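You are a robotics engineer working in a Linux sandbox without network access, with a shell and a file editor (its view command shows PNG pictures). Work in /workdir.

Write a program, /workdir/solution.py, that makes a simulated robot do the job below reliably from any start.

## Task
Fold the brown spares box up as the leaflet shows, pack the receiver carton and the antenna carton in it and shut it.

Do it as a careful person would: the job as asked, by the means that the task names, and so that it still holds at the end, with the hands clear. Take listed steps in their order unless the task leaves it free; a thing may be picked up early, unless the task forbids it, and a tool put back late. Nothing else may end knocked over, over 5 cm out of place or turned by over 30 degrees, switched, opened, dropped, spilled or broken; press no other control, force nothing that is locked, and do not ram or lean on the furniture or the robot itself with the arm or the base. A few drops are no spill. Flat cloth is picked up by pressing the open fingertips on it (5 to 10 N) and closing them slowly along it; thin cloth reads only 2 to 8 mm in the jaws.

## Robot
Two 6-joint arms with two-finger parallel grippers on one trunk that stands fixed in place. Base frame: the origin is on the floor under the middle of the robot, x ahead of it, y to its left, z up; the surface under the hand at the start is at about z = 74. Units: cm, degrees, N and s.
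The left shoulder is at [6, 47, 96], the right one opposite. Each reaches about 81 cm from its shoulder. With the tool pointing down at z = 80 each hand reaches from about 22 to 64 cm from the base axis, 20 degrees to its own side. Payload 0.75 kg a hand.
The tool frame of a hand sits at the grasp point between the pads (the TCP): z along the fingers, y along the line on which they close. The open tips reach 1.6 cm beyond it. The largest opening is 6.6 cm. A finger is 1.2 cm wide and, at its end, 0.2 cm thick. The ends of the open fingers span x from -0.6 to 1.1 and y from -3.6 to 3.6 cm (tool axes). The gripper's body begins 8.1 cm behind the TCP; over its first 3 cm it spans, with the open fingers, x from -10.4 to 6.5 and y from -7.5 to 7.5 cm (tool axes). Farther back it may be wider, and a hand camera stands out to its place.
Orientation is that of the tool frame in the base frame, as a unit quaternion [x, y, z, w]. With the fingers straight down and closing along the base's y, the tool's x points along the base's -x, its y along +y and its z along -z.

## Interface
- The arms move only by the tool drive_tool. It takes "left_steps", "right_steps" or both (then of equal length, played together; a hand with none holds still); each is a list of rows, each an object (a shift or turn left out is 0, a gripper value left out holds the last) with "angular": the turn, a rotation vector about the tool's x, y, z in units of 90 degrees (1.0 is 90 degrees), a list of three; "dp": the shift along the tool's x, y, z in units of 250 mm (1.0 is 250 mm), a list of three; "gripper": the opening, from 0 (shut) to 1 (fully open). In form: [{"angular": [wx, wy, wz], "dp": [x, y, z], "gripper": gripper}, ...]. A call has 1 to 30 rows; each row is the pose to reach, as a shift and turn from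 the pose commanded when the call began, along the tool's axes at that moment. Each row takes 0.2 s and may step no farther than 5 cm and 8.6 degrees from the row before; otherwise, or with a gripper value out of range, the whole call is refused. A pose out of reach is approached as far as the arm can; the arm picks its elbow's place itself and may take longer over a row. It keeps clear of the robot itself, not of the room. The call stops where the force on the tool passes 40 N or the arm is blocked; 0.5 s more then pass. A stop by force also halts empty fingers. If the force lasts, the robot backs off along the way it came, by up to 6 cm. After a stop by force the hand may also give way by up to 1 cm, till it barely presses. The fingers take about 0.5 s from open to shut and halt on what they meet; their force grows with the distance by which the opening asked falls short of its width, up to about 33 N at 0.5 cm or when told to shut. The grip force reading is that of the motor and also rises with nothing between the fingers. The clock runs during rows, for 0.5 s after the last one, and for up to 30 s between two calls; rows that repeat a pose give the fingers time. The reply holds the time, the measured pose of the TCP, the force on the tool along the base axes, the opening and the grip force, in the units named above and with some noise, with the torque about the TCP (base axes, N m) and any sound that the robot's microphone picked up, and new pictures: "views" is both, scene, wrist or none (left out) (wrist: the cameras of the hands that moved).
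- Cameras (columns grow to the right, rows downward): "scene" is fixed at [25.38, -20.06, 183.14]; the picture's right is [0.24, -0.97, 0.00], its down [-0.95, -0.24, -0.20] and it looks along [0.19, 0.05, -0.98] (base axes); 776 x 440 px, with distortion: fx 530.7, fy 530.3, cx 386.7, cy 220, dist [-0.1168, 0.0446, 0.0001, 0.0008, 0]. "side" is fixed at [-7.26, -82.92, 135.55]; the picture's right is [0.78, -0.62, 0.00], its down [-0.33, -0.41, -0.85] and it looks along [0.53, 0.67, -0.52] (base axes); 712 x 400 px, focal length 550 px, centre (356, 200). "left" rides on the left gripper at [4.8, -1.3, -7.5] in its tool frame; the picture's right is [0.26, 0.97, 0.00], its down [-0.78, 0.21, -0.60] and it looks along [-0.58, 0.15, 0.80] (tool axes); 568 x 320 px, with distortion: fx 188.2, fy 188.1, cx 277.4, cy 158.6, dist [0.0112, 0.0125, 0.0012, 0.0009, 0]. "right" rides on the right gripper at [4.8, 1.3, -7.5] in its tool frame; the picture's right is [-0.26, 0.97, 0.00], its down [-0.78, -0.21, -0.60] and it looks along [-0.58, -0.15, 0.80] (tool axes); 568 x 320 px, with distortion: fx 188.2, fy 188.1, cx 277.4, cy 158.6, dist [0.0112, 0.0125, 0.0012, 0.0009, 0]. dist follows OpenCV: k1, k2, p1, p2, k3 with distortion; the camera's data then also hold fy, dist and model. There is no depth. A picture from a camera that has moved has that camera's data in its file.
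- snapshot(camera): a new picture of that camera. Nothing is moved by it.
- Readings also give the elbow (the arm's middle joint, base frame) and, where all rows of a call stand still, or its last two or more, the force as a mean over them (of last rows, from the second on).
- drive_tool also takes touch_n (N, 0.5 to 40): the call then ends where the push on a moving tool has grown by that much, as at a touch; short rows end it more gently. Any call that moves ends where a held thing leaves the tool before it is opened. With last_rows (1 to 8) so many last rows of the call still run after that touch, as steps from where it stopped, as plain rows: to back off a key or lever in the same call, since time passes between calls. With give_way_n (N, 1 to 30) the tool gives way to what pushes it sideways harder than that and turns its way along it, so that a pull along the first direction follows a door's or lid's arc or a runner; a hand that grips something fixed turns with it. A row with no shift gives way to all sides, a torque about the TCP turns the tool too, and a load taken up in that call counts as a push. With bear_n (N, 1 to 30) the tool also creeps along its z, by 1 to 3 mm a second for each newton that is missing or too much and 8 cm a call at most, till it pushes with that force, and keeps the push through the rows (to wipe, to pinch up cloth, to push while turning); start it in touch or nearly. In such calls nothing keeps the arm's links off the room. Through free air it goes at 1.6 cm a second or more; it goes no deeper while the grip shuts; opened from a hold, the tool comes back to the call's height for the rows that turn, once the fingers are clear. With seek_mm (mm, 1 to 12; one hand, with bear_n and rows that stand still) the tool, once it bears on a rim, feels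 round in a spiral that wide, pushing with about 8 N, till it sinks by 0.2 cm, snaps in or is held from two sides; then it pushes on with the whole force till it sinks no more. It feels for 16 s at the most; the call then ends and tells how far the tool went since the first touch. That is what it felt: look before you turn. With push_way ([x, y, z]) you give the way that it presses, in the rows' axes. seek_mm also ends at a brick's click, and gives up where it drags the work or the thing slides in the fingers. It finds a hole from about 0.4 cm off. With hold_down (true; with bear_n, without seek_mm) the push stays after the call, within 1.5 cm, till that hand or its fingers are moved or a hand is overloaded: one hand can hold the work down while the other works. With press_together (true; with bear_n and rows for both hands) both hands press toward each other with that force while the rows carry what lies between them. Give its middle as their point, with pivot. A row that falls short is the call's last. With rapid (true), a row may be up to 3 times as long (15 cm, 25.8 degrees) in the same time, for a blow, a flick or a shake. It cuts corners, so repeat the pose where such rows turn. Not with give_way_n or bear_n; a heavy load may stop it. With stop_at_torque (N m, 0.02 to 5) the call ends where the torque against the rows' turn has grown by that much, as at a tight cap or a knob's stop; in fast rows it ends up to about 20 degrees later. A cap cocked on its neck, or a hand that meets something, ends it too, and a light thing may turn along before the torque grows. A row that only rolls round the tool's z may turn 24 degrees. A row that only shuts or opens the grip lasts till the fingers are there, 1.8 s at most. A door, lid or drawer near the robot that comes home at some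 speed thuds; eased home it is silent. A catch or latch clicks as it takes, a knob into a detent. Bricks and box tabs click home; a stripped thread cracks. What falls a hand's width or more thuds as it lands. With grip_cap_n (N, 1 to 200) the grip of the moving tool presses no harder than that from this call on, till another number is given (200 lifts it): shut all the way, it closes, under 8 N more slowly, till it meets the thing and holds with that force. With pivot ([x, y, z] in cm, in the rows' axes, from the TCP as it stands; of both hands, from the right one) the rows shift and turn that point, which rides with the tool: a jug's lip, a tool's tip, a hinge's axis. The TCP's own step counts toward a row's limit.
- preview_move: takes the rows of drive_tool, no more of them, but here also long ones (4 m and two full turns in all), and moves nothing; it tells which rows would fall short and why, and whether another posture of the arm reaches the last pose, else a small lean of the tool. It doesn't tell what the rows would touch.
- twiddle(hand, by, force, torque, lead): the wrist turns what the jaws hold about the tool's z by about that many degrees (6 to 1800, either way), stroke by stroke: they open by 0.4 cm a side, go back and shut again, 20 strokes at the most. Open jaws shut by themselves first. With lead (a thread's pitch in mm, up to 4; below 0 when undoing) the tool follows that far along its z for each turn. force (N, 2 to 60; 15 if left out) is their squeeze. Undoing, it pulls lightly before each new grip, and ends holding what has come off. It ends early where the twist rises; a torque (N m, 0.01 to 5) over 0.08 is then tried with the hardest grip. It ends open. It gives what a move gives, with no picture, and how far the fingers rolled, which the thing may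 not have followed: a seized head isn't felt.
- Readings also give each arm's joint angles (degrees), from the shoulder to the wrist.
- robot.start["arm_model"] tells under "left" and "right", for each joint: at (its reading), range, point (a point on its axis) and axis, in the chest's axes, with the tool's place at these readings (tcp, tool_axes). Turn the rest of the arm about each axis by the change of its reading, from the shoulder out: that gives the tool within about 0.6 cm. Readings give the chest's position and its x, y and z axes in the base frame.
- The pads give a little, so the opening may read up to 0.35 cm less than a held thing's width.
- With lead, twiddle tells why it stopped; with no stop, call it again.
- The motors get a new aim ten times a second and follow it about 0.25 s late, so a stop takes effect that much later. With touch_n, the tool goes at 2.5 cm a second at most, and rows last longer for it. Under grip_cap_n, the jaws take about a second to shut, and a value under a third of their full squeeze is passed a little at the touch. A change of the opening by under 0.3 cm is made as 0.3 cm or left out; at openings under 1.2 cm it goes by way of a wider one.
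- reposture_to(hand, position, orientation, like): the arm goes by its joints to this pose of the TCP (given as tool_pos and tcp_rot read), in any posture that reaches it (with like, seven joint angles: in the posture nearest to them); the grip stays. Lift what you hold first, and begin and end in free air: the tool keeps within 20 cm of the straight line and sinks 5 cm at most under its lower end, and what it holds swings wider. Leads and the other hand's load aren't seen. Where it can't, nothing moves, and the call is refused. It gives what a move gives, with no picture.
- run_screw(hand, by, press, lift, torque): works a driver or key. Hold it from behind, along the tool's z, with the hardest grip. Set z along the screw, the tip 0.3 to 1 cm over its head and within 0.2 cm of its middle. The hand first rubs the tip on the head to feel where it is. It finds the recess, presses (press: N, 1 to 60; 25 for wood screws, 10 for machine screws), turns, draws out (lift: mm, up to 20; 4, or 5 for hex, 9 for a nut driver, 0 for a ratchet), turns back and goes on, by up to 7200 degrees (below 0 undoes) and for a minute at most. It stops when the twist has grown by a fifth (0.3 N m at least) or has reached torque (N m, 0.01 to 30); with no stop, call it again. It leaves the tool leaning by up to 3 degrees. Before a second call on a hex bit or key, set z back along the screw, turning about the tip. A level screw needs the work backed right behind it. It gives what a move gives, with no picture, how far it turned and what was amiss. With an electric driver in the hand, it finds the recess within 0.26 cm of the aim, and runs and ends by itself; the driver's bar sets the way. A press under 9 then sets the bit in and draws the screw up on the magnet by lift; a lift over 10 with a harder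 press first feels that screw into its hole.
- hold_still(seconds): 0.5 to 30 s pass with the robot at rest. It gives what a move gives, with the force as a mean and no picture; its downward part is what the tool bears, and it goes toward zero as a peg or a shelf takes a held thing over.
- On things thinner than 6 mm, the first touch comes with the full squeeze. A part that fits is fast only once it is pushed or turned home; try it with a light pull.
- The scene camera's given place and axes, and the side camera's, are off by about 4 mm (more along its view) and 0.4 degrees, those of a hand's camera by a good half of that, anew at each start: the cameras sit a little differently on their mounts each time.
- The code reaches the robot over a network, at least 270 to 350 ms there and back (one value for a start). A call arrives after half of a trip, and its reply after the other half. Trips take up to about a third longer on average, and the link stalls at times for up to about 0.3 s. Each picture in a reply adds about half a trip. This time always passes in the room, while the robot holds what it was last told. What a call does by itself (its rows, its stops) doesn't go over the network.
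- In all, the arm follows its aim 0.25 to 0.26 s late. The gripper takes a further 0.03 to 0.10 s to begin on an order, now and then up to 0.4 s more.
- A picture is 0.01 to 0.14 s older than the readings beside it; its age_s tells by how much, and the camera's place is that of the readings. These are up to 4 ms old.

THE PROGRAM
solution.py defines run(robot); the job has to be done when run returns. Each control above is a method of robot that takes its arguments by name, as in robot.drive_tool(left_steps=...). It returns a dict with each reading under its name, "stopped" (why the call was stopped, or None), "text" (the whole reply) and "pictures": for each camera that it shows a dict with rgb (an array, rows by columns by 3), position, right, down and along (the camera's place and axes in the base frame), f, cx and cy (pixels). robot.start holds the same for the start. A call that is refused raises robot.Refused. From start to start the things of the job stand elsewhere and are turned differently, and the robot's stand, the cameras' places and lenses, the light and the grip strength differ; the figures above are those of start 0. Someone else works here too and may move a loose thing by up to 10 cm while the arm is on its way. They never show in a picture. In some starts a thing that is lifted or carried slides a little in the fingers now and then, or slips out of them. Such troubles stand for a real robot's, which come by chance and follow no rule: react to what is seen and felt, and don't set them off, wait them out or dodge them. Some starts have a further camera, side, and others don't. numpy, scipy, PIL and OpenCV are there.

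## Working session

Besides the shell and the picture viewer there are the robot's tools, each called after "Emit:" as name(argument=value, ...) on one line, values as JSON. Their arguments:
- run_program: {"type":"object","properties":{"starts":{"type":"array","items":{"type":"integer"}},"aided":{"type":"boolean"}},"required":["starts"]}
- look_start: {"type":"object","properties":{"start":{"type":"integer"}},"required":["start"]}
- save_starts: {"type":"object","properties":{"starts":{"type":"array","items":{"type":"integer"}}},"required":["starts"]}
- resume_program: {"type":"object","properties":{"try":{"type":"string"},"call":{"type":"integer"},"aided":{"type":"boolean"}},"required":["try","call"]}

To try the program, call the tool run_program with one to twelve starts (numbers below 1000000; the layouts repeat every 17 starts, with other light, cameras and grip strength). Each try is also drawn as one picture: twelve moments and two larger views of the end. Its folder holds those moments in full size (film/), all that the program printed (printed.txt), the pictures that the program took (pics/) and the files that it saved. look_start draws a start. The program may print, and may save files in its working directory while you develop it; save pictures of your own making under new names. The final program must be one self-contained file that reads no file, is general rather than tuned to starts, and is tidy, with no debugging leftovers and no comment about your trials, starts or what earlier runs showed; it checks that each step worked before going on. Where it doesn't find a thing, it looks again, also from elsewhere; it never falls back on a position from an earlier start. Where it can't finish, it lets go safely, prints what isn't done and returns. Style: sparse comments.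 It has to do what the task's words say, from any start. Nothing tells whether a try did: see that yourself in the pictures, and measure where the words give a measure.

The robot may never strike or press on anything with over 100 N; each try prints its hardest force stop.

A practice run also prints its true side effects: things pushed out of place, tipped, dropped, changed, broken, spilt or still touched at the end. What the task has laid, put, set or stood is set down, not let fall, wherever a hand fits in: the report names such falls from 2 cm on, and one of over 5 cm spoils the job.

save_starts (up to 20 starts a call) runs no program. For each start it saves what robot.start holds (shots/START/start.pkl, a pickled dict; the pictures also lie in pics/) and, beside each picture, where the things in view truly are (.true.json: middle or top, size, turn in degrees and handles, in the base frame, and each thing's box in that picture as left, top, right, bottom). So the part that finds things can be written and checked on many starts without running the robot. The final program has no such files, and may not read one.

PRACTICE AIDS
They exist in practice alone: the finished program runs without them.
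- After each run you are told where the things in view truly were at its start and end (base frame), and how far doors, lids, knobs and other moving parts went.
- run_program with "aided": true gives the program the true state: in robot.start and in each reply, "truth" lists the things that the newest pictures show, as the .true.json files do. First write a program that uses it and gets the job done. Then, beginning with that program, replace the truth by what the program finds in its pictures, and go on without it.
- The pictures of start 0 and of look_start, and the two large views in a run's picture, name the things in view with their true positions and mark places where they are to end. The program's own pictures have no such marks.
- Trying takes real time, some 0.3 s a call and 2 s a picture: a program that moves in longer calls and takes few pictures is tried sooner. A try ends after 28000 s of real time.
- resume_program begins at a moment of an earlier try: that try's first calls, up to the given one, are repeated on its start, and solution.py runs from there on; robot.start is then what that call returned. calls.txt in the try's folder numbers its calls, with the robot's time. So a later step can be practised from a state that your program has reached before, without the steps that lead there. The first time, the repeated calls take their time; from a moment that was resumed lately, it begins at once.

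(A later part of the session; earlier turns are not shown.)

```bash
cd /workdir; sed -n 420,440p dev/job.py; for f in base kin bot hand aid; do echo "#### $f"; cat dev/$f.py; done
```

```text
    first = unstash(job) #D
    for i, step in enumerate(steps):
        if i < first: continue #D
        stash(job, i); dbg(f'== [{len(job.B.log) - 1}] {step[0]}'); job.B.save() #D
        if not job.attempt(*step):
            print('Not done:', ', '.join(what for what, *_ in steps[i:]))
            try: job.recover()
            except Stopped as why: print('The hands could not be parked:', why)
            break
        if i == LAST: break #D
    job.B.save() #D
#### base
import numpy as np, pickle, glob, re
from scipy.spatial.transform import Rotation as Rot, Slerp
np.set_printoptions(precision=2, suppress=True, linewidth=170)
SH = {'left': np.array([6., 47, 96]), 'right': np.array([6., -47, 96])}
def unit(v):
    v = np.asarray(v, float); return v / np.linalg.norm(v)
def rz(a): return Rot.from_euler('z', a, degrees=True).as_matrix()
def rot(ax, a): return Rot.from_rotvec(unit(ax) * np.radians(a)).as_matrix()
def frame(z, y):
    z = unit(z); y = unit(np.asarray(y, float) - np.dot(y, z) * z)
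    return np.column_stack([np.cross(y, z), y, z])
DOWN = frame([0, 0, -1], [0, 1, 0])
def turn(v): return Rot.from_rotvec(np.radians(v)).as_matrix()
def rvec(R): return np.degrees(Rot.from_matrix(R).as_rotvec())
X, Y, Z = np.eye(3)
def sd(a): return np.sin(np.radians(a))
def cd(a): return np.cos(np.radians(a))
def td(a): return np.tan(np.radians(a))
#### kin
LIM = np.array([[-175, 175], [-104, 70], [2, 178], [-175, 175], [-105, 126], [-175, 175.]])
L1, L2, L3, BEND = 30.594, 30.0, 20.0, 11.31
def rx(a): return rot([1, 0, 0], a)
def ry(a): return rot([0, 1, 0], a)
SGN = {'left': -1, 'right': 1}
FLANGE = np.array([[0, 0, 1.], [0, 1, 0], [-1, 0, 0]])
def fk(h, q, links=False):
    s = SGN[h]; W = rz(s * q[0])
    elbow = SH[h] + W @ ry(q[1] + BEND) @ [0, 0, L1]
    F = W @ ry(q[1] + q[2] - 90); wrist = elbow + F[:, 0] * L2
    R = F @ rx(s * q[3]) @ ry(q[4]) @ rx(s * q[5]) @ FLANGE
    return (elbow, wrist) if links else (wrist + R[:, 2] * L3, R)
def ik(h, p, R):
    s = SGN[h]; d = p - R[:, 2] * L3 - SH[h]; n = np.linalg.norm(d)
    az = np.degrees(np.arctan2(d[1], d[0])); n = min(n, L1 + L2 - 1e-6)
    a = np.degrees(np.arccos((L1 ** 2 + n * n - L2 ** 2) / (2 * L1 * n)))
    b = np.degrees(np.arccos((n * n - L1 ** 2 - L2 ** 2) / (2 * L1 * L2)))
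    q1 = np.degrees(np.arctan2(np.hypot(d[0], d[1]), d[2])) - a - BEND; q2 = b + BEND
    M = (rz(az) @ ry(q1 + q2 - 90)).T @ R @ FLANGE.T
    q4 = np.degrees(np.arccos(np.clip(M[0, 0], -1, 1)))
    q3 = np.degrees(np.arctan2(M[1, 0], -M[2, 0])); q5 = np.degrees(np.arctan2(M[0, 1], M[0, 2]))
    return np.array([s * az, q1, q2, s * q3, q4, s * q5])
def true_pose(h, q, error):
    """The tool's pose at these readings; error holds six joint offsets and the shift of the arm's foot."""
    p, R = fk(h, q + error[:6])
    return p + error[6:], R
def jac(h, q):
    p, R = fk(h, q); J = np.zeros((6, 6))
    for j in range(6):
        d = np.zeros(6); d[j] = 0.01
        p2, R2 = fk(h, q + d)
        J[:3, j] = (p2 - p) / 100 / np.radians(0.01); J[3:, j] = rvec(R2 @ R.T) / 0.01
    return J
#### bot
PLAY = np.array([.2, .52, .46, .25, .12, .2])
STIFF = np.array([73, 250, 220, 75, 95, 16.])
class Stopped(Exception): pass
def toward(p0, R0, p, R):
    """As much of the way to the second pose as one row may go."""
    swing = rvec(R0.T @ R); part = 1 / max(1, np.linalg.norm(p - p0) / 4.95, np.linalg.norm(swing) / 8.5)
    return p0 + part * (p - p0), R0 @ turn(part * swing)
class Bot:
    """Moves the arms in true coordinates: joint errors, play and give are allowed for."""
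    def __init__(s, robot):
        s.robot = robot; s.last = dict(robot.start); s.log = []; s.sounds = []
        s.dq = {h: np.zeros(9) for h in SH}
        s.side = {h: np.zeros(6) for h in SH}
        s.cmd, s.aim = {}, {}
        for h in SH: s.settle(h)
        s.keep('start', {}, robot.start)
    def keep(s, name, args, r):
        d = {k: v for k, v in r.items() if k != 'pictures'}
        d['cams'] = {c: {k: v for k, v in p.items() if k != 'rgb'} for c, p in (r.get('pictures') or {}).items()}
        s.log.append((name, args, d, dict(s.cmd), dict(s.aim), dict(s.dq)))
    def save(s): pickle.dump(s.log, open('log.pkl', 'wb'))
    def read(s, h):
        return np.array(s.last[h + '_tool_pos'], float), Rot.from_quat(s.last[h + '_tcp_rot']).as_matrix()
    def pose(s, h): return true_pose(h, ik(h, *s.read(h)), s.dq[h])
    def joints(s, h, p, R): return ik(h, p - s.dq[h][6:], R) - s.dq[h][:6]
    def reaches(s, h, p, R, spare=1.0):
        q = s.joints(h, p, R); p, R = fk(h, q)
        return np.linalg.norm(p - L3 * R[:, 2] - SH[h]) < 58.5 - spare and np.all((q > LIM[:, 0] + 4) & (q < LIM[:, 1] - 4))
    def settle(s, h): s.cmd[h] = s.read(h); s.aim[h] = s.pose(h) + (np.zeros(3),)
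    def correct(s, h, dq):
        s.aim[h] = true_pose(h, s.joints(h, *s.aim[h][:2]), dq) + s.aim[h][2:]; s.dq[h] = dq
    def call(s, name, **kw):
        try: r = getattr(s.robot, name)(**kw)
        except s.robot.Refused as why:
            for h in SH: s.settle(h)
            raise Stopped(why)
        s.last.update(r)
        s.sounds.append(r.get('heard') or '')
        s.keep(name, kw, r)
        return r
    def heard(s, word): return any(word in str(sound) for sound in s.sounds)
    def dense(s, h, way, v, w, df):
        p0, R0, F0 = s.aim[h]; out = []
        for p, R, *more in way:
            o = more[0] if more else {}
            p = np.asarray(p, float); rv = rvec(R0.T @ R); F = np.asarray(o.get('F', (0, 0, 0)), float)
            n = o.get('n') or max(1, int(np.ceil(max(np.linalg.norm(p - p0) / o.get('v', v), np.linalg.norm(rv) / w, np.linalg.norm(F - F0) / df))))
            for i in range(1, n + 1):
                out.append((p0 + (p - p0) * i / n, R0 @ Rot.from_rotvec(np.radians(rv) * i / n).as_matrix(), F0 + (F - F0) * i / n, o.get('g')))
            p0, R0, F0 = p, R, F
        return out
    def order(s, h, p, R, F):
        p0, R0, F0 = s.aim[h]; q0 = s.joints(h, p0, R0); q = s.joints(h, p, R); J = jac(h, q)[:3]
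        dq = q - q0; dt = J.T @ (F - F0)
        s.side[h] = np.clip(s.side[h] + dq / 0.15 + np.degrees(dt / STIFF) / 0.3 * (np.abs(dq) < 0.1), -1, 1)
        s.aim[h] = (p, R, F)
        return fk(h, q + PLAY * s.side[h] + np.degrees(J.T @ F / STIFF))
    def go(s, v=3.0, w=6.0, df=4.0, hold=0, left=None, right=None, free=False, carry=False, **kw):
        P = {h: s.dense(h, way, v, w, df) for h, way in (('left', left), ('right', right)) if way}
        n = max(len(x) for x in P.values()) + hold
        for h in P: P[h] += [P[h][-1]] * (n - len(P[h]))
        k = 0
        while k < n:
            args = dict(kw)
            for h in P:
                p0, R0 = s.cmd[h]; rows = []
                for p, R, F, g in P[h][k:k + 24]:
                    p, R = s.cmd[h] = toward(*s.cmd[h], *s.order(h, p, R, F))
                    row = {'dp': (R0.T @ (p - p0) / 25).tolist(), 'angular': (rvec(R0.T @ R) / 90).tolist()}
                    if g is not None: row['gripper'] = float(g)
                    rows.append(row)
                args[h + '_steps'] = rows
            r = s.call('drive_tool', **args)
            odd = [l for l in r['text'].split('\n') if re.search('reach|sound|heard|click|thud', l)]
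            if odd: dbg(f'  [{len(s.log) - 1}] NOTE', [l[:150] for l in odd])
            if r['stopped']:
                for h in P: s.settle(h)
                if carry or 'left the tool' not in r['stopped']: raise Stopped(r['stopped'])
                k += int(re.search(r'row (\d+)', r['stopped'] + ' row 24')[1]); dbg('  left the tool')
            else: k += 24
        for h in P:
            if free is True or free == h:
                s.cmd[h] = fk(h, ik(h, *s.cmd[h]) + 0.8 * (ik(h, *s.read(h)) - s.joints(h, *s.aim[h][:2])))
        return r
#### hand
OPEN = 6.6
AHEAD, TO_FRONT, TO_LID = (0, -1), (1, 0), (-1, 0)
def lean(ax, ay, jaw=AHEAD): return frame([-td(ax), -td(ay), -1], [jaw[0], jaw[1], 0])
class Hand:
    """One hand, with places given for a fingertip (k: -1 or 1, 0 between them) in the frame of the box or another thing."""
    def __init__(s, job, h, thing=None): s.job, s.B, s.h, s.thing = job, job.B, h, thing
    def on(s, thing): return Hand(s.job, s.h, thing)
    @property
    def w(s): return s.B.last[s.h + '_grip_width']
    @property
    def squeeze(s): return s.B.last[s.h + '_grasp_force']
    def tip(s, k=0):
        p, R = s.B.pose(s.h)
        return (s.thing or s.job.box).local(p + R @ [0.4, k * s.w / 2, 1.6])
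    def at(s, P, R, k=0, w=None, grip=None, F=(0, 0, 0), **o):
        box = s.thing or s.job.box; R = box.R @ R
        if grip is not None: o['g'] = grip / OPEN
        if w is None: w = s.w if grip is None else grip
        return box.W(*P) - R @ [0.4, k * w / 2, 1.6], R, {**o, 'F': box.R @ np.array(F, float)}
    def reaches(s, P, R, spare=1.0): return s.B.reaches(s.h, *s.at(P, R)[:2], spare)
    def go(s, *way, **kw): return s.B.go(**{s.h: list(way)}, **kw)
    def travel(s, p, R, o={}, z=88):
        p0, R0, _ = s.B.aim[s.h]; up = lambda p: np.append(p[:2], max(p[2], z))
        qa, qb = ik(s.h, up(p0), R0), ik(s.h, up(p), R)
        n = int(max(np.linalg.norm(up(p) - up(p0)) / 3.5, np.abs(qb - qa).max() / 6.5)) + 1
        way = [(up(a), b, {'v': 4.4}) for a, b in (fk(s.h, q) for q in np.linspace(qa, qb, n + 1))]
        s.go((up(p0), R0), *way[:-1], (up(p), R, o), (p, R), w=7.5, hold=2, free=True)
    def land(s, P, R, k=0, force=2):
        if s.thing is None: s.job.confirm()
        s.go(s.at(np.add(P, 1.0 * Z), R, k), v=1, hold=2, free=True)
        s.go(s.at(np.add(P, 0.6 * Z), R, k), v=.2, hold=2, free=True)
        s.go(s.at(np.add(P, -0.3 * Z), R, k), v=.4, hold=1)
        s.B.aim[s.h] = s.B.pose(s.h) + (-3 * Z,)
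        s.go(s.at(s.tip(k), R, k, F=-force * Z), hold=1)
    def hold(s, P, R, w=1.5, force=15):
        s.travel(*s.at(np.add(P, 8 * Z), R, grip=w)); s.land(P, R, force=force)
    def lift(s, dz=2):
        p, R = s.B.pose(s.h); s.go((p, R), (p + dz * Z, s.B.aim[s.h][1]), v=1)
    def let_go(s):
        p, R = s.B.pose(s.h)
        if p[2] > 98: return
        s.go((p, R, {'g': 1} if s.w > 0.4 else {}), hold=4)
        s.go((p + 1.5 * Z, R), (p + 3 * Z - 5 * R[:, 2], R), v=1, grip_cap_n=200)
    def park(s):
        home = np.array([28, 42 if s.h == 'left' else -46, 102.])
        if np.linalg.norm(s.B.aim[s.h][0] - home) < 1: return
        if s.B.aim[s.h][2].any(): s.lift()
        s.travel(home, DOWN)
#### aid
SHORT = {'right side': ('side', 1), 'left side': ('side', -1), 'right front ear': ('ear', 1, -1), 'right back ear': ('ear', 1, 1), 'left front ear': ('ear', -1, -1), 'left back ear': ('ear', -1, 1),
         'front wall': 'front', 'wall top': 'top', 'inner wall': 'inner', 'back wall': 'back', 'lid': 'lid', 'right lid wing': ('wing', 1), 'left lid wing': ('wing', -1), 'lid flap': 'flap'}
def nick(k): return k[:3] if isinstance(k, str) else k[0][0].upper() + 'NF'[k[1] < 0] + ('' if len(k) < 3 else 'bf'[k[2] < 0])
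def true_state(r):
    T = {t['name']: t for t in r.get('truth', [])}
    return T.get('brown spares box'), {SHORT[n[17:]]: t['now'] for n, t in T.items() if 'now' in t and n[17:] in SHORT}, T
STATE = None; LAST = None; STEPMAP = {}
def dbg(*a):
    with open('dbg.txt', 'a') as f: print(*a, file=f)
def tell(J, tag=''):
    b, f, _ = true_state(J.B.last); e = ''
    if b:
        d = J.box.R.T @ (np.array(b['centre']) - J.box.c); e = f"({b['centre'][0]},{b['centre'][1]},{b['yaw'] % 360:.0f}) d({d[0]:.1f},{d[1]:.1f},{(b['yaw'] - J.box.yaw + 180) % 360 - 180:.0f})" + (f" t{b['tilt']}" if b['tilt'] else '')
    dbg(f'[{len(J.B.log)-1}]', tag, '|', e, ' '.join(f'{nick(k)}={f[k]:.0f}' for k in SHORT.values() if abs(f.get(k, 0)) > 1.5))
def peek(J, cam, tag=''):
    if not J.box or not J.B.last.get('truth'): return
    J.B.call('snapshot', camera=cam); J.B.log[-1][2]['box'] = vars(J.box.folded({})); tell(J, tag)
def stash(J, i):
    J.B.log[-1][2]['state'] = pickle.dumps((J.B.cmd, J.B.aim, J.B.dq, J.B.side, J.eyes.error, J.box and vars(J.box), J.edge, {k: vars(c) for k, c in J.cartons.items()}, i))
def unstash(J):
    if not STATE: return 0
    i, state, last = STATE; J.B.log *= i + 1; J.B.last.update(last)
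    J.B.cmd, J.B.aim, J.B.dq, J.B.side, J.eyes.error, b, J.edge, cs, i = pickle.loads(state); J.box = Blank(**b); J.cartons = {k: Blank(**c) for k, c in cs.items()}
    if len(J.B.dq['left']) == 6:
        for h in SH: J.B.dq[h] = np.append(J.B.dq[h], [0, 0, 0]); J.eyes.error[h] = np.append(J.eyes.error[h], [0, 0, 0])
    if J.box.fold.get('front', 0) > 45: J.B.sounds.append('click')
    return i if len(STEPMAP) == 0 else STEPMAP[i]
```

```bash
cd /workdir; for f in vis eyes shade cart rep; do echo "#### $f"; cat dev/$f.py; done; cat dev/sub.py dev/tips.py
```

```text
#### vis
import cv2
from scipy.ndimage import map_coordinates
TABLE, CARD = 74.0, 0.3
def mirror(poly, u, v=1): return [(u * x, v * y) for x, y in poly]
def band(w0, y0, w1, y1): return [(w0, y0), (w1, y1), (-w1, y1), (-w0, y0)]
# Flat blank: name -> (parent, outline); an outline's last and first corner span its crease.
PANELS = {'base': (None, band(8.15, -8.7, 8.15, 8.65)),
          'front': ('base', band(8.15, -8.7, 8.15, -14.38)), 'top': ('front', band(7.75, -14.38, 7.75, -15.1)),
          'inner': ('top', band(7.75, -15.1, 7.5, -20.6)), 'back': ('base', band(8.15, 8.65, 8.15, 14.36)),
          'lid': ('back', band(7.7, 14.36, 7.7, 30.7)), 'flap': ('lid', band(7.2, 30.7, 6.1, 35.6))}
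for u in (1, -1):
    PANELS['side', u] = 'base', mirror([(8.15, -8.35), (13.85, -8.35), (13.85, 8.35), (8.15, 8.35)], u)
    PANELS['wing', u] = 'lid', mirror([(7.7, 15.1), (9.7, 16.2), (11.4, 18.3), (12.6, 20.4), (12.6, 28.1), (7.7, 29.9)], u)
    for v in (1, -1):
        PANELS['ear', u, v] = ('side', u), mirror([(8.45, 8.35), (8.45, 14.3), (12.7, 14.3), (13.65, 12.3), (13.65, 8.35)], u, v)
def rim(poly):
    """Per edge of a convex outline: start, end and outward normal."""
    a = np.array([(*c, 0.) for c in poly]); b = np.roll(a, -1, 0)
    n = np.cross(b - a, Z); n /= np.linalg.norm(n, axis=1)[:, None]
    return a, b, n * np.sign(np.sum(n * (a - a.mean(0)), 1))[:, None]
RIMS = {k: rim(poly) for k, (_, poly) in PANELS.items()}
def covers(k, Q, margin=0):
    a, _, n = RIMS[k]
    return np.all(Q @ n.T - np.sum(a * n, 1) < margin, -1)
def rim_points(k, step=0.6):
    """Place, direction and outward normal of points round a panel."""
    out = []
    for a, b, n in zip(*RIMS[k]):
        m = int(np.linalg.norm(b - a) / step)
        P = a + (b - a) * ((np.arange(m) + 0.5) / max(m, 1))[:, None]
        if k == 'inner' and n[1] < -0.9: P[(abs(P[:, 0]) > 2.9) & (abs(P[:, 0]) < 6), 1] -= 0.3
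        out += [(p, unit(b - a), n) for p in P]
    return np.array(out).reshape(-1, 3, 3)
BORDERS = {k: rim_points(k) for k in PANELS}
class Blank:
    """The box's place on the table and the angles of its creases."""
    def __init__(s, x, y, yaw, fold=None): s.x, s.y, s.yaw, s.fold = x, y, yaw, dict(fold or {})
    @property
    def c(s): return np.array([s.x, s.y, TABLE])
    @property
    def R(s): return rz(s.yaw)
    def W(s, *p): return s.c + s.R @ np.array(p, float)
    def local(s, P): return s.R.T @ (P - s.c)
    def folded(s, fold): return Blank(s.x, s.y, s.yaw, {**s.fold, **fold})
    def frames(s):
        F = {'base': (s.R, s.c + CARD / 2 * Z)}
        for k, (parent, _) in PANELS.items():
            if parent:
                a, _, n = RIMS[k]; R, t = F[parent]
                H = rot(np.cross(Z, n[-1]), s.fold.get(k, 0))
                F[k] = R @ H, t + R @ (a[0] - H @ a[0])
        return F
    def depth(s, eye, P, F, skip=None):
        """For the rays from the eye through P: the nearest panel's distance, with P at 1."""
        best = np.full(len(P), np.inf)
        for k, (R, t) in F.items():
            if k == skip: continue
            e, d = R.T @ (eye - t), (P - eye) @ R
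            m = -e[2] / np.where(abs(d[:, 2]) < 1e-9, 1e-9, d[:, 2])
            best = np.where((m > 0) & (m < best) & covers(k, e + m[:, None] * d), m, best)
        return best
    def outline(s, eye):
        """Points (panel, flat place, along, outward) of the edges that are seen against the table."""
        F = s.frames(); out = []
        for k in PANELS:
            R, t = F[k]; P, T, N = BORDERS[k].transpose(1, 0, 2)
            ray = P - R.T @ (eye - t); side = np.cross(ray, T)
            side *= np.sign(np.sum(side * N, 1))[:, None] / np.linalg.norm(side, axis=1)[:, None]
            P = P + np.sign(side[:, 2:]) * Z * CARD / 2
            seen = np.all([np.isinf(s.depth(eye, (P + d * side) @ R.T + t, F, k)) for d in (0.1, 0.6)], 0)
            out += [(k, P[seen], T[seen], side[seen])]
        return out
    def place(s, edges):
        F = s.frames()
        return [np.vstack([e[i] @ F[e[0]][0].T + (F[e[0]][1] if i == 1 else 0) for e in edges]) for i in (1, 2, 3)]
class View:
    def __init__(s, pic):
        s.rgb = np.asarray(pic['rgb'])[..., :3].astype(np.float32)
        s.p = np.array(pic['position'], float)
        s.R = Rot.from_matrix(np.column_stack([pic['right'], pic['down'], pic['along']])).as_matrix()
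        s.f = np.array([pic['f'], pic.get('fy', pic['f'])]); s.c = np.array([pic['cx'], pic['cy']])
        s.dist = np.zeros(5) if pic.get('dist') is None else np.array(pic['dist'], float)
        s.lum = np.log(cv2.GaussianBlur(s.rgb[..., 0] + s.rgb[..., 1], (0, 0), 0.7) + 20)
        s.dim = np.percentile(s.lum, 75) - 0.95
    def project(s, P, p=None, R=None):
        Q = (P - (s.p if p is None else p)) @ (s.R if R is None else R)
        z = np.maximum(Q[..., 2], 0.3 * np.linalg.norm(Q, axis=-1)); x, y = Q[..., 0] / z, Q[..., 1] / z
        k1, k2, p1, p2, k3 = s.dist; r = x * x + y * y; k = 1 + r * (k1 + r * (k2 + r * k3))
        x, y = x * k + 2 * p1 * x * y + p2 * (r + 2 * x * x), y * k + p1 * (r + 2 * y * y) + 2 * p2 * x * y
        return np.stack([x, y], -1) * s.f + s.c
    def sample(s, img, uv):
        return map_coordinates(img, [uv[..., 1], uv[..., 0]], order=1, cval=np.nan)
    def normals(s, P, T, N):
        uv = s.project(P); t = s.project(P + 0.05 * T) - uv; t /= np.linalg.norm(t, axis=1)[:, None] + 1e-9
        n = t[:, ::-1] * [1, -1]
        return uv, t, n * np.sign(np.sum(n * (s.project(P + 0.05 * N) - uv), 1))[:, None]
    def find_edges(s, P, T, N, reach):
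        """Where the picture steps from card to brighter table near each point: pixel, normal, found."""
        uv, t, n = s.normals(P, T, N); d = np.arange(-reach - 3, reach + 3.1, 0.5)
        line = uv[:, None] + d[:, None] * n[:, None]
        L = np.mean([s.sample(s.lum, line + a * t[:, None]) for a in (-1.5, 0, 1.5)], 0)
        rise = np.nan_to_num(L[:, 8:-4] - L[:, 4:-8]); lo, hi = L[:, :-12], L[:, 12:]
        rise[~((hi - lo > 0.02) & (lo > s.dim))] = 0
        i = np.clip(np.argmax(np.minimum(rise, 0.25) + 0.1 * rise - 0.03 * abs(d[6:-6]) / reach, 1), 1, rise.shape[1] - 2)
        a, b, c = (rise[np.arange(len(i)), i + j] for j in (-1, 0, 1))
        shift = d[6:-6][i] + 0.25 * np.clip((a - c) / np.minimum(a - 2 * b + c, -1e-6), -2, 2)
        return uv + shift[:, None] * n, n, (b > 0.035) & (a > 0) & (c > 0)
def solve(residual, x, prior, scale, rounds=4):
    """Robust Gauss-Newton; prior holds each unknown's spread about zero."""
    for _ in range(rounds):
        r = residual(x); J = np.column_stack([(residual(x + 1e-3 * e) - r) / 1e-3 for e in np.eye(len(x))])
        w = 1 / (1 + (r / scale) ** 2) ** 2
        x = x - np.linalg.solve(J.T @ (J * w[:, None]) + np.diag(1 / prior ** 2), J.T @ (w * r) + x / prior ** 2)
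    return x, residual(x)
def aim_camera(view, box, search=8):
    """Corrects the view's pose till the known blank lies where it is seen; returns the points that fit."""
    P, T, N = box.place(box.outline(view.p)); R0 = view.R
    if search:
        blur = cv2.GaussianBlur(view.lum, (0, 0), 2); best = -1
        uv, t, n = view.normals(P, T, N)
        for a in np.arange(-search, search + 0.1, 1):
            for b in np.arange(-search, search + 0.1, 1):
                for c in (-search / 2, 0, search / 2):
                    R = R0 @ turn([a, b, c]); uv = view.project(P, R=R)
                    step = np.nan_to_num(view.sample(blur, uv + 3 * n) - view.sample(blur, uv - 3 * n))
                    score = np.sum(np.clip(step, -0.12, 0.12) * (abs(step) < 0.6))
                    if score > best: best, view.R = score, R
    for reach in (8, 6, 4, 3, 2):
        P, T, N = box.place(box.outline(view.p))
        uv, n, ok = view.find_edges(P, T, N, reach); P, uv, n = P[ok], uv[ok], n[ok]
        x, r = solve(lambda x: np.sum((view.project(P, view.p + x[:3], view.R @ turn(x[3:])) - uv) * n, 1),
                     np.zeros(6), np.array([1, 1, 1, 3, 3, 3.]), reach / 2)
        view.p, view.R = view.p + x[:3], view.R @ turn(x[3:])
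    ok = abs(r) < 1.2
    return P[ok], uv[ok], n[ok], r[ok]
#### eyes
STEP = 0.25
GRID = np.stack(np.meshgrid(np.arange(0, 85, STEP), np.arange(-70, 65, STEP), TABLE, indexing='ij'), -1)[:, :, 0]
def cell(P): return (np.asarray(P)[..., :2] - GRID[0, 0, :2]) / STEP
class Map:
    """A picture laid out on the table's plane, in colours relative to the wood's."""
    def __init__(s, view, height=0):
        uv = view.project(GRID + height * Z).astype(np.float32)
        rgb = cv2.remap(cv2.GaussianBlur(view.rgb, (0, 0), 0.7), uv[..., 0], uv[..., 1], cv2.INTER_LINEAR)
        s.seen = rgb.sum(-1) > 0; L = np.log(rgb + 8)
        C = np.stack([np.log(rgb[..., 0] + rgb[..., 1] + 20), L[..., 0] - L[..., 1], L[..., 1] - L[..., 2]], -1)
        pool = C[s.seen & (abs(GRID[..., 0] - 42) < 12) & (abs(GRID[..., 1]) < 50)]
        s.lum, s.red, s.yellow = (C - np.median(pool[pool[:, 0] >= np.percentile(pool[:, 0], 65)], 0)).transpose(2, 0, 1)
        s.warm = s.seen & (abs(s.red) < 0.2) & (abs(s.yellow) < 0.2) & (s.lum > -0.8)
SPREAD = {'scene': [.4] * 6, 'left': [.2] * 3 + [.25] * 3 + [1.5, .4, .4, 3, 3, 3] + [1, 1, .5]}
SPREAD['right'] = SPREAD['left']
class Eyes:
    """The cameras, with the errors of their mounts and of the arms' joints."""
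    def __init__(s, bot):
        s.bot = bot; s.error = {c: np.zeros(len(p)) for c, p in SPREAD.items()}; s.marks = []; s.places = []
    def placed(s, v, e):
        if v.cam == 'scene': return v.given[0] + e[:3], v.given[1] @ turn(e[3:])
        p, R = true_pose(v.cam, v.q, e[6:])
        return p + R @ (v.given[0] + e[:3]), R @ turn(e[3:6]) @ v.given[1]
    def take(s, cam):
        v = View(s.bot.call('snapshot', camera=cam)['pictures'][cam]); v.cam = cam; v.given = v.p, v.R
        if cam != 'scene':
            p, R = s.bot.read(cam); v.q = ik(cam, p, R); v.given = R.T @ (v.p - p), R.T @ v.R
        v.p, v.R = s.placed(v, s.error[cam])
        return v
    def calibrate(s, views, box):
        """Fits the errors to these views of the flat blank, and to earlier ones; returns the blank's place."""
        marks = []; s.places.append([box.x, box.y, box.yaw]); i = len(s.places) - 1
        for v in views:
            P, uv, n, r = aim_camera(v, box, 0 if v.cam == 'scene' else 3 if s.error[v.cam].any() else 8)
            if len(r) > 45: marks.append((v, i, (P - box.c) @ box.R, uv, n))
        s.adjust(s.marks + marks, 6)
        box = Blank(*s.places[i]); marks = []
        for v in views:
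            v.p, v.R = s.placed(v, s.error[v.cam])
            P, T, N = box.place(box.outline(v.p)); uv, n, ok = v.find_edges(P, T, N, 3)
            marks.append((v, i, (P[ok] - box.c) @ box.R, uv[ok], n[ok]))
        s.marks += marks; r = s.adjust(s.marks, 1.2)
        for h in SH: s.bot.correct(h, s.error[h][6:])
        dbg('calibrated', [len(m[2]) for m in marks], np.mean(abs(r) < 1).round(2), s.error['left'][6:], s.error['right'][6:])
        return Blank(*s.places[i])
    def adjust(s, marks, scale):
        def unpack(x): return dict(zip(SPREAD, np.split(x[:36], [6, 21]))), start + x[36:].reshape(-1, 3)
        def residual(x):
            error, places = unpack(x); out = []
            for v, i, P, uv, n in marks:
                b = Blank(*places[i])
                out.append(np.sum((v.project(P @ b.R.T + b.c, *s.placed(v, error[v.cam])) - uv) * n, 1))
            return np.concatenate(out) / 2
        start = np.array(s.places)
        x, r = solve(residual, np.concatenate([*s.error.values(), 0 * start.ravel()]),
                     np.concatenate([*SPREAD.values(), 3 + 0 * start.ravel()]), scale / 2, 6)
        s.error, places = unpack(x); s.places = list(places)
        return 2 * r
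#### shade
RAYS = GRID + np.random.default_rng(0).uniform(-0.5, 0.5, GRID.shape) * [STEP, STEP, 0]
CUT = {k: ~np.any([covers(j, (a + b) / 2 + 0.05 * n, 0.01) for j in PANELS], 0) for k, (a, b, n) in RIMS.items()}
def render(box, eye, ground):
    """Draws the box's brightness (log, relative to the table) over the ground, on the table's grid as seen from the eye."""
    tone = ground.copy(); nearest = np.full(tone.shape, np.inf)
    for k, (R, t) in box.frames().items():
        a, _, n = RIMS[k]; C = a @ R.T + t - eye
        C = cell(eye + C * (TABLE - eye[2]) / np.minimum(C[:, 2:], -1)).astype(int)
        part = tuple(map(slice, np.maximum(C.min(0) - 3, 0), np.maximum(C.max(0) + 5, 0)))
        N = np.vstack([Z, -Z, n]) @ R.T; rate = (RAYS[part] - eye) @ N.T
        m = (np.r_[CARD / 2, CARD / 2, np.sum(a * n, 1)] + N @ (t - eye)) / rate
        enter = np.where(rate < 0, m, 0); depth = enter.max(-1)
        hit = (depth < np.where(rate > 0, m, np.inf).min(-1)) & (depth < nearest[part])
        shade = np.where(np.r_[0, 0, CUT[k]], -0.45, -0.23 - 0.65 * np.clip(1 - N[:, 2], 0, 1) ** 1.7)
        nearest[part][hit] = depth[hit]; tone[part][hit] = shade[enter.argmax(-1)[hit]]
    return tone
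def slopes(tone, blur):
    tone = cv2.GaussianBlur(tone, (0, 0), blur); G = cv2.merge([cv2.Sobel(tone, -1, 1, 0), cv2.Sobel(tone, -1, 0, 1)]) / 8
    return G / (np.hypot(G[..., :1], G[..., 1:]) + 0.1)
def summit(a, b, c): return np.clip((a - c) / min(2 * (a - 2 * b + c), -1e-9), -1, 1)
def table_edge(view):
    M = Map(view); bare = np.mean(M.warm & (M.lum > -0.4), 1)[:140]
    return GRID[np.argmax(bare[6:] - bare[:-6]) + 3, 0, 0]
class Sight:
    """A picture of the table, to be matched with drawings of the box."""
    def __init__(s, view, edge):
        M = Map(view); s.view = view; s.ground = np.float32(-1.2 * (GRID[..., 0] < edge))
        hand = cv2.dilate(np.uint8(~M.seen | ((M.red < -0.12) | (M.yellow < -0.2)) & (s.ground == 0)), np.ones((7, 7)))
        s.clear = np.float32(hand == 0)[..., None]; s.off_edge = np.float32(abs(GRID[..., :1] - edge) > 1.6)
        s.slopes = slopes(np.float32(M.lum), 0.5) * s.clear * s.off_edge
    def drawn(s, box): return slopes(render(box, s.view.p, s.ground), 0.95) * s.off_edge
    def shifted(s, box, reach):
        """The best match (1 is perfect) of the box within reach of its place, and that place."""
        G = s.drawn(box); x, y, w, h = cv2.boundingRect(np.uint8(G.any(-1))); r = int(reach / STEP)
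        near = cv2.copyMakeBorder(s.slopes, r, r, r, r, cv2.BORDER_CONSTANT)[y:y + h + 2 * r, x:x + w + 2 * r]
        S = cv2.matchTemplate(near, G[y:y + h, x:x + w], cv2.TM_CCORR) / np.sum(G * G)
        i, j = np.add(np.unravel_index(np.argmax(S[1:-1, 1:-1]), (2 * r - 1,) * 2), 1)
        return S[i, j], box.x + (i - r + summit(*S[i - 1:i + 2, j])) * STEP, box.y + (j - r + summit(*S[i, j - 1:j + 2])) * STEP, box.yaw
    def find(s, box, reach, turn):
        for reach, turn, step in (reach, turn, 2), (1.5, 2.4, 0.8), (0.8, 0.6, 0.2):
            score, *place = max(s.shifted(Blank(box.x, box.y, box.yaw + a, box.fold), reach) for a in np.arange(-turn, turn + 0.01, step))
            box = Blank(*place, box.fold)
        return box, score
    def misfit(s, box): return np.sum((s.drawn(box) * s.clear - s.slopes) ** 2)
def likeliest(sights, box, folds, inertia=0):
    """The box with the one of these folds that fits the pictures best; it stays as it is unless that fits better by inertia."""
    boxes = [box] + [box.folded(fold) for fold in folds]
    return boxes[np.argmin([sum(sight.misfit(b) for sight in sights) - inertia * (b is box) for b in boxes])]
#### cart
CARTONS = {'receiver': (9.2, 5.2), 'antenna': (12.0, 4.2)}
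THICK = 1.6
IN_REACH = np.linalg.norm(GRID[..., :2] - SH['left'][:2], axis=-1) < 72
def search_carton(view, name, near=None, reach=14):
    """The carton's place, found by its colour and size, and how well it matches (1 is perfect)."""
    M = Map(view, THICK / 2)
    if name == 'antenna':
        glare = np.clip((-M.red - 0.02) / 0.04, 0, 0.8) * (M.lum > -0.15) * (M.yellow > -0.32)
        tint = np.maximum(glare, np.clip((M.yellow - M.red - 0.06) / 0.1, 0, 1) * (M.red < 0.06) * (M.lum > -1))
    else: tint = np.clip((-M.yellow - M.red - 0.12) / 0.15, 0, 1) * (M.lum - M.yellow - M.red > -0.4)
    tint, clutter = (cv2.GaussianBlur(a.astype(np.float32), (0, 0), 1.2) for a in (tint * M.seen, np.maximum(tint, ~M.warm)))
    allowed = IN_REACH if near is None else np.linalg.norm(GRID - near.c, axis=-1) < reach
    Q = np.stack(np.mgrid[-34:35, -34:35, :1], -1)[:, :, 0] * STEP; found = []
    for yaw in range(0, 180, 3):
        out = np.max(abs(Q @ rz(yaw))[..., :2] - np.divide(CARTONS[name], 2), -1)
        inside, ring = np.clip(0.5 - out / STEP, 0, 1), np.clip(0.5 - (abs(out - 0.8) - 0.6) / STEP, 0, 1)
        S = allowed * (cv2.filter2D(tint, -1, inside / inside.sum()) - cv2.filter2D(clutter, -1, ring / ring.sum()))
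        i = np.unravel_index(np.argmax(S), S.shape); found.append((S[i], *GRID[i][:2], yaw))
    score, x, y, yaw = max(found)
    return Blank(x, y, yaw), score
#### rep
import sys,glob,os; sys.path.insert(0,'/workdir/dev')
from lib import *
import lib
from util import loadpic
lib.dbg=print
class Run:
    def __init__(s,name):
        s.dir=sorted(glob.glob(f'/workdir/runs/{name}*'))[0]; s.L=L=pickle.load(open(s.dir+'/log.pkl','rb'))
        files=[f for f in glob.glob(s.dir+'/pics/*.png') if not f.split('/')[-1].startswith('000')]
        files.sort(key=lambda f:int(f.split('/')[-1].split('_')[0]))
        idx=[(j,c) for j,e in enumerate(L) if e[0]!='start' for c in e[2]['cams']]
        s.pics=dict((j,(c,f)) for (j,c),f in zip(idx,files[len(files)-len(idx):])); s.last=[]; last={}
        for e in L: last={**last,**e[2]}; s.last.append(last)
        s.states={j:pickle.loads(e[2]['state']) for j,e in enumerate(L) if 'state' in e[2]}
    def error(s,j): return {c:np.append(e,[0,0,0])[:len(SPREAD[c])] for c,e in s.states[max([k for k in s.states if k<=j] or [min(s.states)])][4].items()}
    def view(s,j,error=None):
        c,f=s.pics[j]; assert c in f; last=s.last[j]
        class B:
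            def call(s,*a,**k): return {'pictures':{c:loadpic(f)}}
            def read(s,h): return np.array(last[h+'_tool_pos']),Rot.from_quat(last[h+'_tcp_rot']).as_matrix()
        E=Eyes(B()); E.error=error or s.error(j); return E.take(c)
    def truth(s,j):
        b,f,_=true_state(s.L[j][2]); return b and Blank(*b['centre'][:2],b['yaw']%360,f)
    def box(s,j):
        k=max(i for i in range(j+1) if 'box' in s.L[i][2]); return Blank(**s.L[k][2]['box'])
def tile(ims,cols,out='/workdir/a.png'):
    h=max(i.shape[0] for i in ims); w=max(i.shape[1] for i in ims); M=np.zeros((h*((len(ims)+cols-1)//cols),w*cols,3),np.uint8)
    for j,im in enumerate(ims): M[j//cols*h:j//cols*h+im.shape[0],j%cols*w:j%cols*w+im.shape[1]]=im
    cv2.imwrite(out,M[...,::-1])
def wire(v,box,s=1.4,tag=''):
    im=cv2.resize(v.rgb.astype(np.uint8),None,fx=s,fy=s,interpolation=cv2.INTER_CUBIC)
    if box:
        F=box.frames()
        for k,(R,t) in F.items():
            P=BORDERS[k][:,0]@R.T+t; ok=box.depth(v.p,P,F,k)>0.99
            for q in v.project(P[ok]): cv2.circle(im,tuple(np.int32((q+.5)*s-.5)),1,(255,0,255),-1)
    cv2.putText(im,tag,(5,18),0,.6,(255,0,255),2); return im
def crop(v,box,s=2.4,tag='',draw=False,c=(0,8,0),hw=(85,130)):
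    im=wire(v,box if draw else None,s); c=np.int32(v.project(box.W(*c))*s); h,w=int(hw[0]*s),int(hw[1]*s)
    im=im[max(c[1]-h,0):c[1]+h,max(c[0]-w,0):c[0]+w].copy(); cv2.putText(im,tag,(5,18),0,.6,(255,0,255),2); return im
if __name__=='__main__':
    # rep.py RUN cols [w]call...   (w: draw believed box with true folds)
    r=Run(sys.argv[1]); ims=[]
    for a in sys.argv[3:]:
        j=int(a.strip('w')); v=r.view(j); b=r.box(j); t=r.truth(j)
        if t: b.fold={**b.fold,**t.fold}
        ims.append(crop(v,b,2.2,str(j),'w' in a) if v.cam=='scene' else wire(v,b if 'w' in a else None,1.0+0.4*('w' in a),str(j)))
    tile(ims,int(sys.argv[2]))
def sub(p,*pairs):
    t=open('/workdir/dev/'+p).read()
    for a,b in zip(pairs[::2],pairs[1::2]):
        assert a in t,(p,a); t=t.replace(a,b)
    open('/workdir/dev/'+p,'w').write(t)
def redo(p,name,text):
    import re
    t=open('/workdir/dev/'+p).read(); ind=re.match(' *',text)[0]
    m=re.search(r'^%sdef %s\(.*?(?=^ {0,%d}\S|\Z)'%(ind,name,len(ind)),t,re.S|re.M); assert m,name
    open('/workdir/dev/'+p,'w').write(t[:m.start()]+text+t[m.end():])
import sys; sys.path.insert(0,'/workdir/dev')
from rep import *
r=Run(sys.argv[1]); h=sys.argv[2]
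for j in range(int(sys.argv[3]),int(sys.argv[4])+1):
    e=r.L[j]; l=r.last[j]
    if e[0]=='snapshot' or h+'_steps' not in e[1]: continue
    p,R=true_pose(h,ik(h,np.array(l[h+'_tool_pos']),Rot.from_quat(l[h+'_tcp_rot']).as_matrix()),e[5][h]); b=r.box(j); a=e[4][h]
    print(j,len(e[1][h+'_steps']),'tip',b.local(p+R@[.4,0,1.6]),'aim',b.local(a[0]+a[1]@[.4,0,1.6]),'F',b.R.T@l[h+'_wrist_force'],'w',l[h+'_grip_width'],e[2].get('stopped') or '')
```

```bash
cd /workdir; grep -n "" runs/057_start0/dbg.txt | sed -n '/pack the receiver/,$p' | cut -c1-260 | head -70; python3 dev/tips.py 057 right 672 700
```

```text
55:== [630] pack the receiver carton
56:[632] hover receiver 37.0 53.0 0 0.81 ([36.4, 53.1, 74.8], 0.0)
57:[636] gripped 5.05 16.0 [ 0.27 -0.04  0.35] | (40.3,8.2,179) d(0.1,-0.2,0) fro=90 fla=57
58:  [639] confirm 0.83 0.82
59:[644] down 5.06 15.5 [ 0.11 -0.02  0.79] | (40.3,8.2,179) d(0.1,-0.2,0) SN=89 SF=89 ENf=90 ENb=90 EFf=90 EFb=88 fro=90 top=90 inn=90 WF=91
60:[649] look 0.86  | (40.3,8.2,179) d(0.1,-0.2,0) SN=89 ENf=90 EFf=90 fro=90 top=90 inn=90 WN=88 WF=91 fla=57
61:  carton [0.06 2.77 0.  ] 177 0.8147824 (array([0.41, 2.93, 1.1 ]), np.float64(-1.0), 0)
62:== [649] pack the antenna carton
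63:[651] hover antenna 37.2 43.2 0 0.35 ([36.5, 43.2, 74.8], 0.0)
64:[653] scene antenna 36.8 43.5 0 0.65
65:[655] hover antenna 37.2 43.2 0 0.48 ([36.5, 43.2, 74.8], 0.0)
66:[659] gripped 4.06 15.0 [ 0.11 -0.05  0.35] | (40.3,8.2,179) d(0.1,-0.2,0) SN=89 ENf=90 EFf=90 fro=90 top=90 inn=90
67:  [662] confirm 0.83 0.83
68:[667] down 4.06 15.2 [-0.05 -0.02  0.77] | (40.3,8.2,179) d(0.1,-0.2,0) SN=89 SF=89 ENf=90 ENb=90 EFf=90 EFb=88 fro=90 top=90 inn=90 WF=91
69:[672] look 0.85  | (40.3,8.2,179) d(0.1,-0.2,0) SN=89 ENf=90 EFf=90 fro=90 top=90 inn=90 WN=88 WF=91 fla=57
70:  carton [ 0.41 -3.24  0.  ] 0 0.45245323 (array([ 0.6 , -2.88,  1.1 ]), np.float64(0.0), 0)
71:== [672] shut the lid
72:  [674] confirm 0.84 0.84
73:[684] up | (40.3,8.2,179) d(0.1,-0.2,0) SN=89 SF=89 ENf=90 EFf=90 fro=90 top=90 inn=90 bac=90 lid=30 WN=88 WF=91 fla=98
74:[689] bent | (40.3,8.2,179) d(0.1,-0.2,0) SN=89 SF=89 ENf=90 ENb=90 EFf=90 EFb=88 fro=90 top=90 inn=90 bac=14 lid=8 WF=91
75:[695] watch 61 55 | (40.3,8.2,179) d(-0.6,-0.9,-3) SN=89 SF=89 ENf=90 ENb=90 EFf=90 EFb=88 fro=90 top=90 inn=90 bac=14 lid=8 WF=91
76:[699] horn [-0.11 -7.15  6.75] | (40.3,8.2,179) d(-0.6,-0.9,-3) SN=89 SF=89 ENf=90 ENb=90 EFf=90 EFb=88 fro=90 top=90 inn=90 bac=14 lid=8 WN=88
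77:[701] in [ 0.09 -6.97  6.46] | (40.3,8.2,179) d(-0.6,-0.9,-3) SN=89 SF=89 ENf=90 ENb=90 EFf=90 EFb=88 fro=90 top=90 inn=90 bac=14 lid=8 WN=88
78:[703] in [-0.01 -7.65  6.4 ] | (40.3,8.2,179) d(-0.6,-0.9,-3) SN=89 SF=89 ENf=90 ENb=90 EFf=90 EFb=88 fro=90 top=90 inn=90 bac=14 lid=8 WF=91
79:[705] watch 80 90 | (40.3,8.2,179) d(-0.1,-0.2,3) SN=89 SF=89 ENf=90 ENb=90 EFf=90 EFb=88 fro=90 top=90 inn=90 bac=14 lid=8 WF=91
80:[708] shut [ 0.31 -6.37  5.71] | (40.3,8.2,179) d(-0.1,-0.2,3) SN=89 SF=89 ENf=90 ENb=90 EFf=90 EFb=88 fro=90 top=90 inn=90 bac=14 lid=8 WF=91
81:[714] look 0.58 bac:60 lid:90 | (40.3,8.2,179) d(-0.2,-0.5,2) SN=89 ENf=90 EFf=90 fro=90 top=90 inn=90 lid=8 WN=88 WF=91 fla=63
82:!! [714] the lid sprang open
83:[715]  | (40.3,8.2,179) d(-0.2,-0.5,2) SN=89 ENf=90 EFf=90 fro=90 top=90 inn=90 lid=8 WN=88 WF=91 fla=63
84:[716] look 0.80  | (40.3,8.2,179) d(-0.0,-0.4,1) SN=89 ENf=90 EFf=90 fro=90 top=90 inn=90 lid=8 WN=88 WF=91 fla=63
85:  believed {'SF': 89, 'SN': 89, 'inn': 92, 'ENb': 89, 'EFb': 89, 'ENf': 90, 'EFf': 90, 'fro': 90, 'top': 88, 'fla': 90, 'WF': 91, 'WN': 70, 'bac': 60, 'lid': 90}
86:  [718] confirm 0.78 0.78
87:[727] bent | (40.3,8.2,179) d(-0.0,-0.4,1) SN=89 SF=89 ENf=90 ENb=90 EFf=90 EFb=88 fro=90 top=90 inn=90 bac=13 lid=7 WN=88
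88:[733] watch 73 55 | (40.3,8.2,179) d(-0.1,0.0,1) SN=89 SF=89 ENf=90 ENb=90 EFf=90 EFb=88 fro=90 top=90 inn=90 bac=13 lid=7 WF=91
89:[737] horn [ 0.14 -7.21  6.71] | (40.3,8.2,179) d(-0.1,0.0,1) SN=89 SF=89 ENf=90 ENb=90 EFf=90 EFb=88 fro=90 top=90 inn=90 bac=13 lid=7 WN=88
90:[739] in [ 0.45 -7.02  6.33] | (40.3,8.2,179) d(-0.1,0.0,1) SN=89 SF=89 ENf=90 ENb=90 EFf=90 EFb=88 fro=90 top=90 inn=90 bac=13 lid=7 WN=88
91:[741] in [ 0.22 -7.66  6.33] | (40.3,8.2,179) d(-0.1,0.0,1) SN=89 SF=89 ENf=90 ENb=90 EFf=90 EFb=88 fro=90 top=90 inn=90 bac=13 lid=7 WN=88
92:[743] watch 76 90 | (40.3,8.2,179) d(-0.0,-0.1,1) SN=89 SF=89 ENf=90 ENb=90 EFf=90 EFb=88 fro=90 top=90 inn=90 bac=13 lid=7 WN=88
93:[746] shut [ 0.37 -6.31  5.68] | (40.3,8.2,179) d(-0.0,-0.1,1) SN=89 SF=89 ENf=90 ENb=90 EFf=90 EFb=88 fro=90 top=90 inn=90 bac=13 lid=7 WN=88
94:[752] look 0.60 bac:60 lid:90 | (40.3,8.2,179) d(-0.0,-0.4,1) SN=89 ENf=90 EFf=90 fro=90 top=90 inn=90 lid=7 WN=88 WF=91 fla=63
95:!! [752] the lid sprang open
96:[753]  | (40.3,8.2,179) d(-0.0,-0.4,1) SN=89 ENf=90 EFf=90 fro=90 top=90 inn=90 lid=7 WN=88 WF=91 fla=63
97:[754] look 0.81  | (40.3,8.2,179) d(-0.0,-0.4,1) SN=89 ENf=90 EFf=90 fro=90 top=90 inn=90 lid=7 WN=88 WF=91 fla=63
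98:  believed {'SF': 89, 'SN': 89, 'inn': 92, 'ENb': 89, 'EFb': 89, 'ENf': 90, 'EFf': 90, 'fro': 90, 'top': 88, 'fla': 90, 'WF': 91, 'WN': 70, 'bac': 60, 'lid': 90}
99:  [756] confirm 0.79 0.79
100:[765] bent | (40.3,8.2,179) d(-0.0,-0.4,1) SN=89 SF=89 ENf=90 ENb=90 EFf=90 EFb=88 fro=90 top=90 inn=90 bac=13 lid=7 WN=88
101:[771] watch 73 55 | (40.4,8.2,179) d(-0.1,0.1,1) SN=89 SF=89 ENf=90 ENb=90 EFf=90 EFb=88 fro=90 top=90 inn=90 bac=13 lid=7 WF=91
102:[775] horn [ 0.11 -7.02  6.68] | (40.4,8.2,179) d(-0.1,0.1,1) SN=89 SF=89 ENf=90 ENb=90 EFf=90 EFb=88 fro=90 top=90 inn=90 bac=13 lid=7 WN=88
103:[777] in [ 0.37 -6.84  6.38] | (40.4,8.2,179) d(-0.1,0.1,1) SN=89 SF=89 ENf=90 ENb=90 EFf=90 EFb=88 fro=90 top=90 inn=90 bac=13 lid=7 WN=88
104:[779] in [ 0.26 -7.56  6.29] | (40.4,8.2,179) d(-0.1,0.1,1) SN=89 SF=89 ENf=90 ENb=90 EFf=90 EFb=88 fro=90 top=90 inn=90 bac=13 lid=7 WN=88
105:[781] watch 78.0 90 | (40.4,8.2,179) d(-0.1,-0.2,1) SN=89 SF=89 ENf=90 ENb=90 EFf=90 EFb=88 fro=90 top=90 inn=90 bac=13 lid=7 WN=88
106:[784] shut [ 0.54 -6.24  5.77] | (40.4,8.2,179) d(-0.1,-0.2,1) SN=89 SF=89 ENf=90 ENb=90 EFf=90 EFb=88 fro=90 top=90 inn=90 bac=13 lid=7 WN=88
107:[790] look 0.60 bac:60 lid:90 | (40.4,8.2,179) d(-0.1,-0.4,1) SN=89 ENf=90 EFf=90 fro=90 top=90 inn=90 lid=7 WN=88 WF=91 fla=63
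108:!! [790] the lid sprang open
109:[791]  | (40.4,8.2,179) d(-0.1,-0.4,1) SN=89 ENf=90 EFf=90 fro=90 top=90 inn=90 lid=7 WN=88 WF=91 fla=63
110:[792] look 0.81  | (40.4,8.2,179) d(-0.1,-0.4,1) SN=89 ENf=90 EFf=90 fro=90 top=90 inn=90 lid=7 WN=88 WF=91 fla=63
111:  believed {'SF': 89, 'SN': 89, 'inn': 92, 'ENb': 89, 'EFb': 89, 'ENf': 90, 'EFf': 90, 'fro': 90, 'top': 88, 'fla': 90, 'WF': 91, 'WN': 70, 'bac': 60, 'lid': 90}
112:  [794] confirm 0.78 0.78
113:[803] bent | (40.3,8.2,179) d(-0.0,-0.4,1) SN=89 SF=89 ENf=90 ENb=90 EFf=90 EFb=88 fro=90 top=90 inn=90 bac=13 lid=7 WN=88
114:[809] watch 73 55 | (40.3,8.2,179) d(-0.0,0.0,1) SN=89 SF=89 ENf=90 ENb=90 EFf=90 EFb=88 fro=90 top=90 inn=90 bac=13 lid=7 WF=91
115:[813] horn [-0.04 -7.13  6.72] | (40.3,8.2,179) d(-0.0,0.0,1) SN=89 SF=89 ENf=90 ENb=90 EFf=90 EFb=88 fro=90 top=90 inn=90 bac=13 lid=7 WN=88
116:[815] in [ 0.23 -6.93  6.44] | (40.3,8.2,179) d(-0.0,0.0,1) SN=89 SF=89 ENf=90 ENb=90 EFf=90 EFb=88 fro=90 top=90 inn=90 bac=13 lid=7 WN=88
117:[817] in [ 0.04 -7.55  6.38] | (40.3,8.2,179) d(-0.0,0.0,1) SN=89 SF=89 ENf=90 ENb=90 EFf=90 EFb=88 fro=90 top=90 inn=90 bac=13 lid=7 WN=88
118:[819] watch 76 90 | (40.3,8.2,179) d(-0.0,-0.2,2) SN=89 SF=89 ENf=90 ENb=90 EFf=90 EFb=88 fro=90 top=90 inn=90 bac=13 lid=7 WN=88
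119:[822] shut [ 0.24 -6.32  5.67] | (40.3,8.2,179) d(-0.0,-0.2,2) SN=89 SF=89 ENf=90 ENb=90 EFf=90 EFb=88 fro=90 top=90 inn=90 bac=13 lid=7 WN=88
120:[828] look 0.60 bac:60 lid:90 | (40.3,8.2,179) d(-0.0,-0.4,1) SN=89 ENf=90 EFf=90 fro=90 top=90 inn=90 lid=7 WN=88 WF=91 fla=63
121:!! [828] the lid sprang open
122:[829]  | (40.3,8.2,179) d(-0.0,-0.4,1) SN=89 ENf=90 EFf=90 fro=90 top=90 inn=90 lid=7 WN=88 WF=91 fla=63
679 16 tip [ 0.18 35.69  6.93] aim [ 0. 36.  7.] F [-1.73  1.57  3.  ] w 0.0 
680 6 tip [-0.18 35.    1.66] aim [-0.  35.   1.5] F [4.68 1.08 4.4 ] w 0.0 
681 16 tip [ 0.3  27.2  14.04] aim [ 0.   26.98 14.32] F [ 1.38  0.92 -4.1 ] w 0.0 
682 24 tip [ 0.58 -2.04 18.41] aim [-0.   -3.41 18.54] F [1.06 2.32 2.9 ] w 0.0 
683 2 tip [ 0.7  -2.07 18.31] aim [-0.   -3.41 18.54] F [0.95 2.92 3.8 ] w 0.0 
685 17 tip [ 0.3  25.48 15.83] aim [ 0.   25.61 15.94] F [-0.48 -1.41  3.4 ] w 0.0 
686 7 tip [ 0.09 22.94 10.43] aim [ 0.   22.98 10.43] F [5.94 3.4  2.7 ] w 0.0 
687 14 tip [-0.14  5.25 16.95] aim [-0.    5.08 17.32] F [5.88 6.8  0.9 ] w 0.0 
688 7 tip [-0.14  6.21 10.38] aim [-0.    6.02 10.35] F [ 5.87  7.5  -0.3 ] w 0.0 
690 14 tip [-0.04  6.39  6.7 ] aim [-0.    6.59  6.78] F [6.19 6.31 2.6 ] w 5.73 
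693 4 tip [-0.07  6.23  6.58] aim [-0.    6.49  6.3 ] F [2.55 3.04 2.5 ] w 6.03 
696 5 tip [0.35 6.6  5.66] aim [0.   6.49 6.3 ] F [-6.75 -6.97 -3.8 ] w 6.03 
700 8 tip [0.06 6.4  5.9 ] aim [-0.    6.37  5.63] F [4.42 3.35 1.9 ] w 6.33 
```

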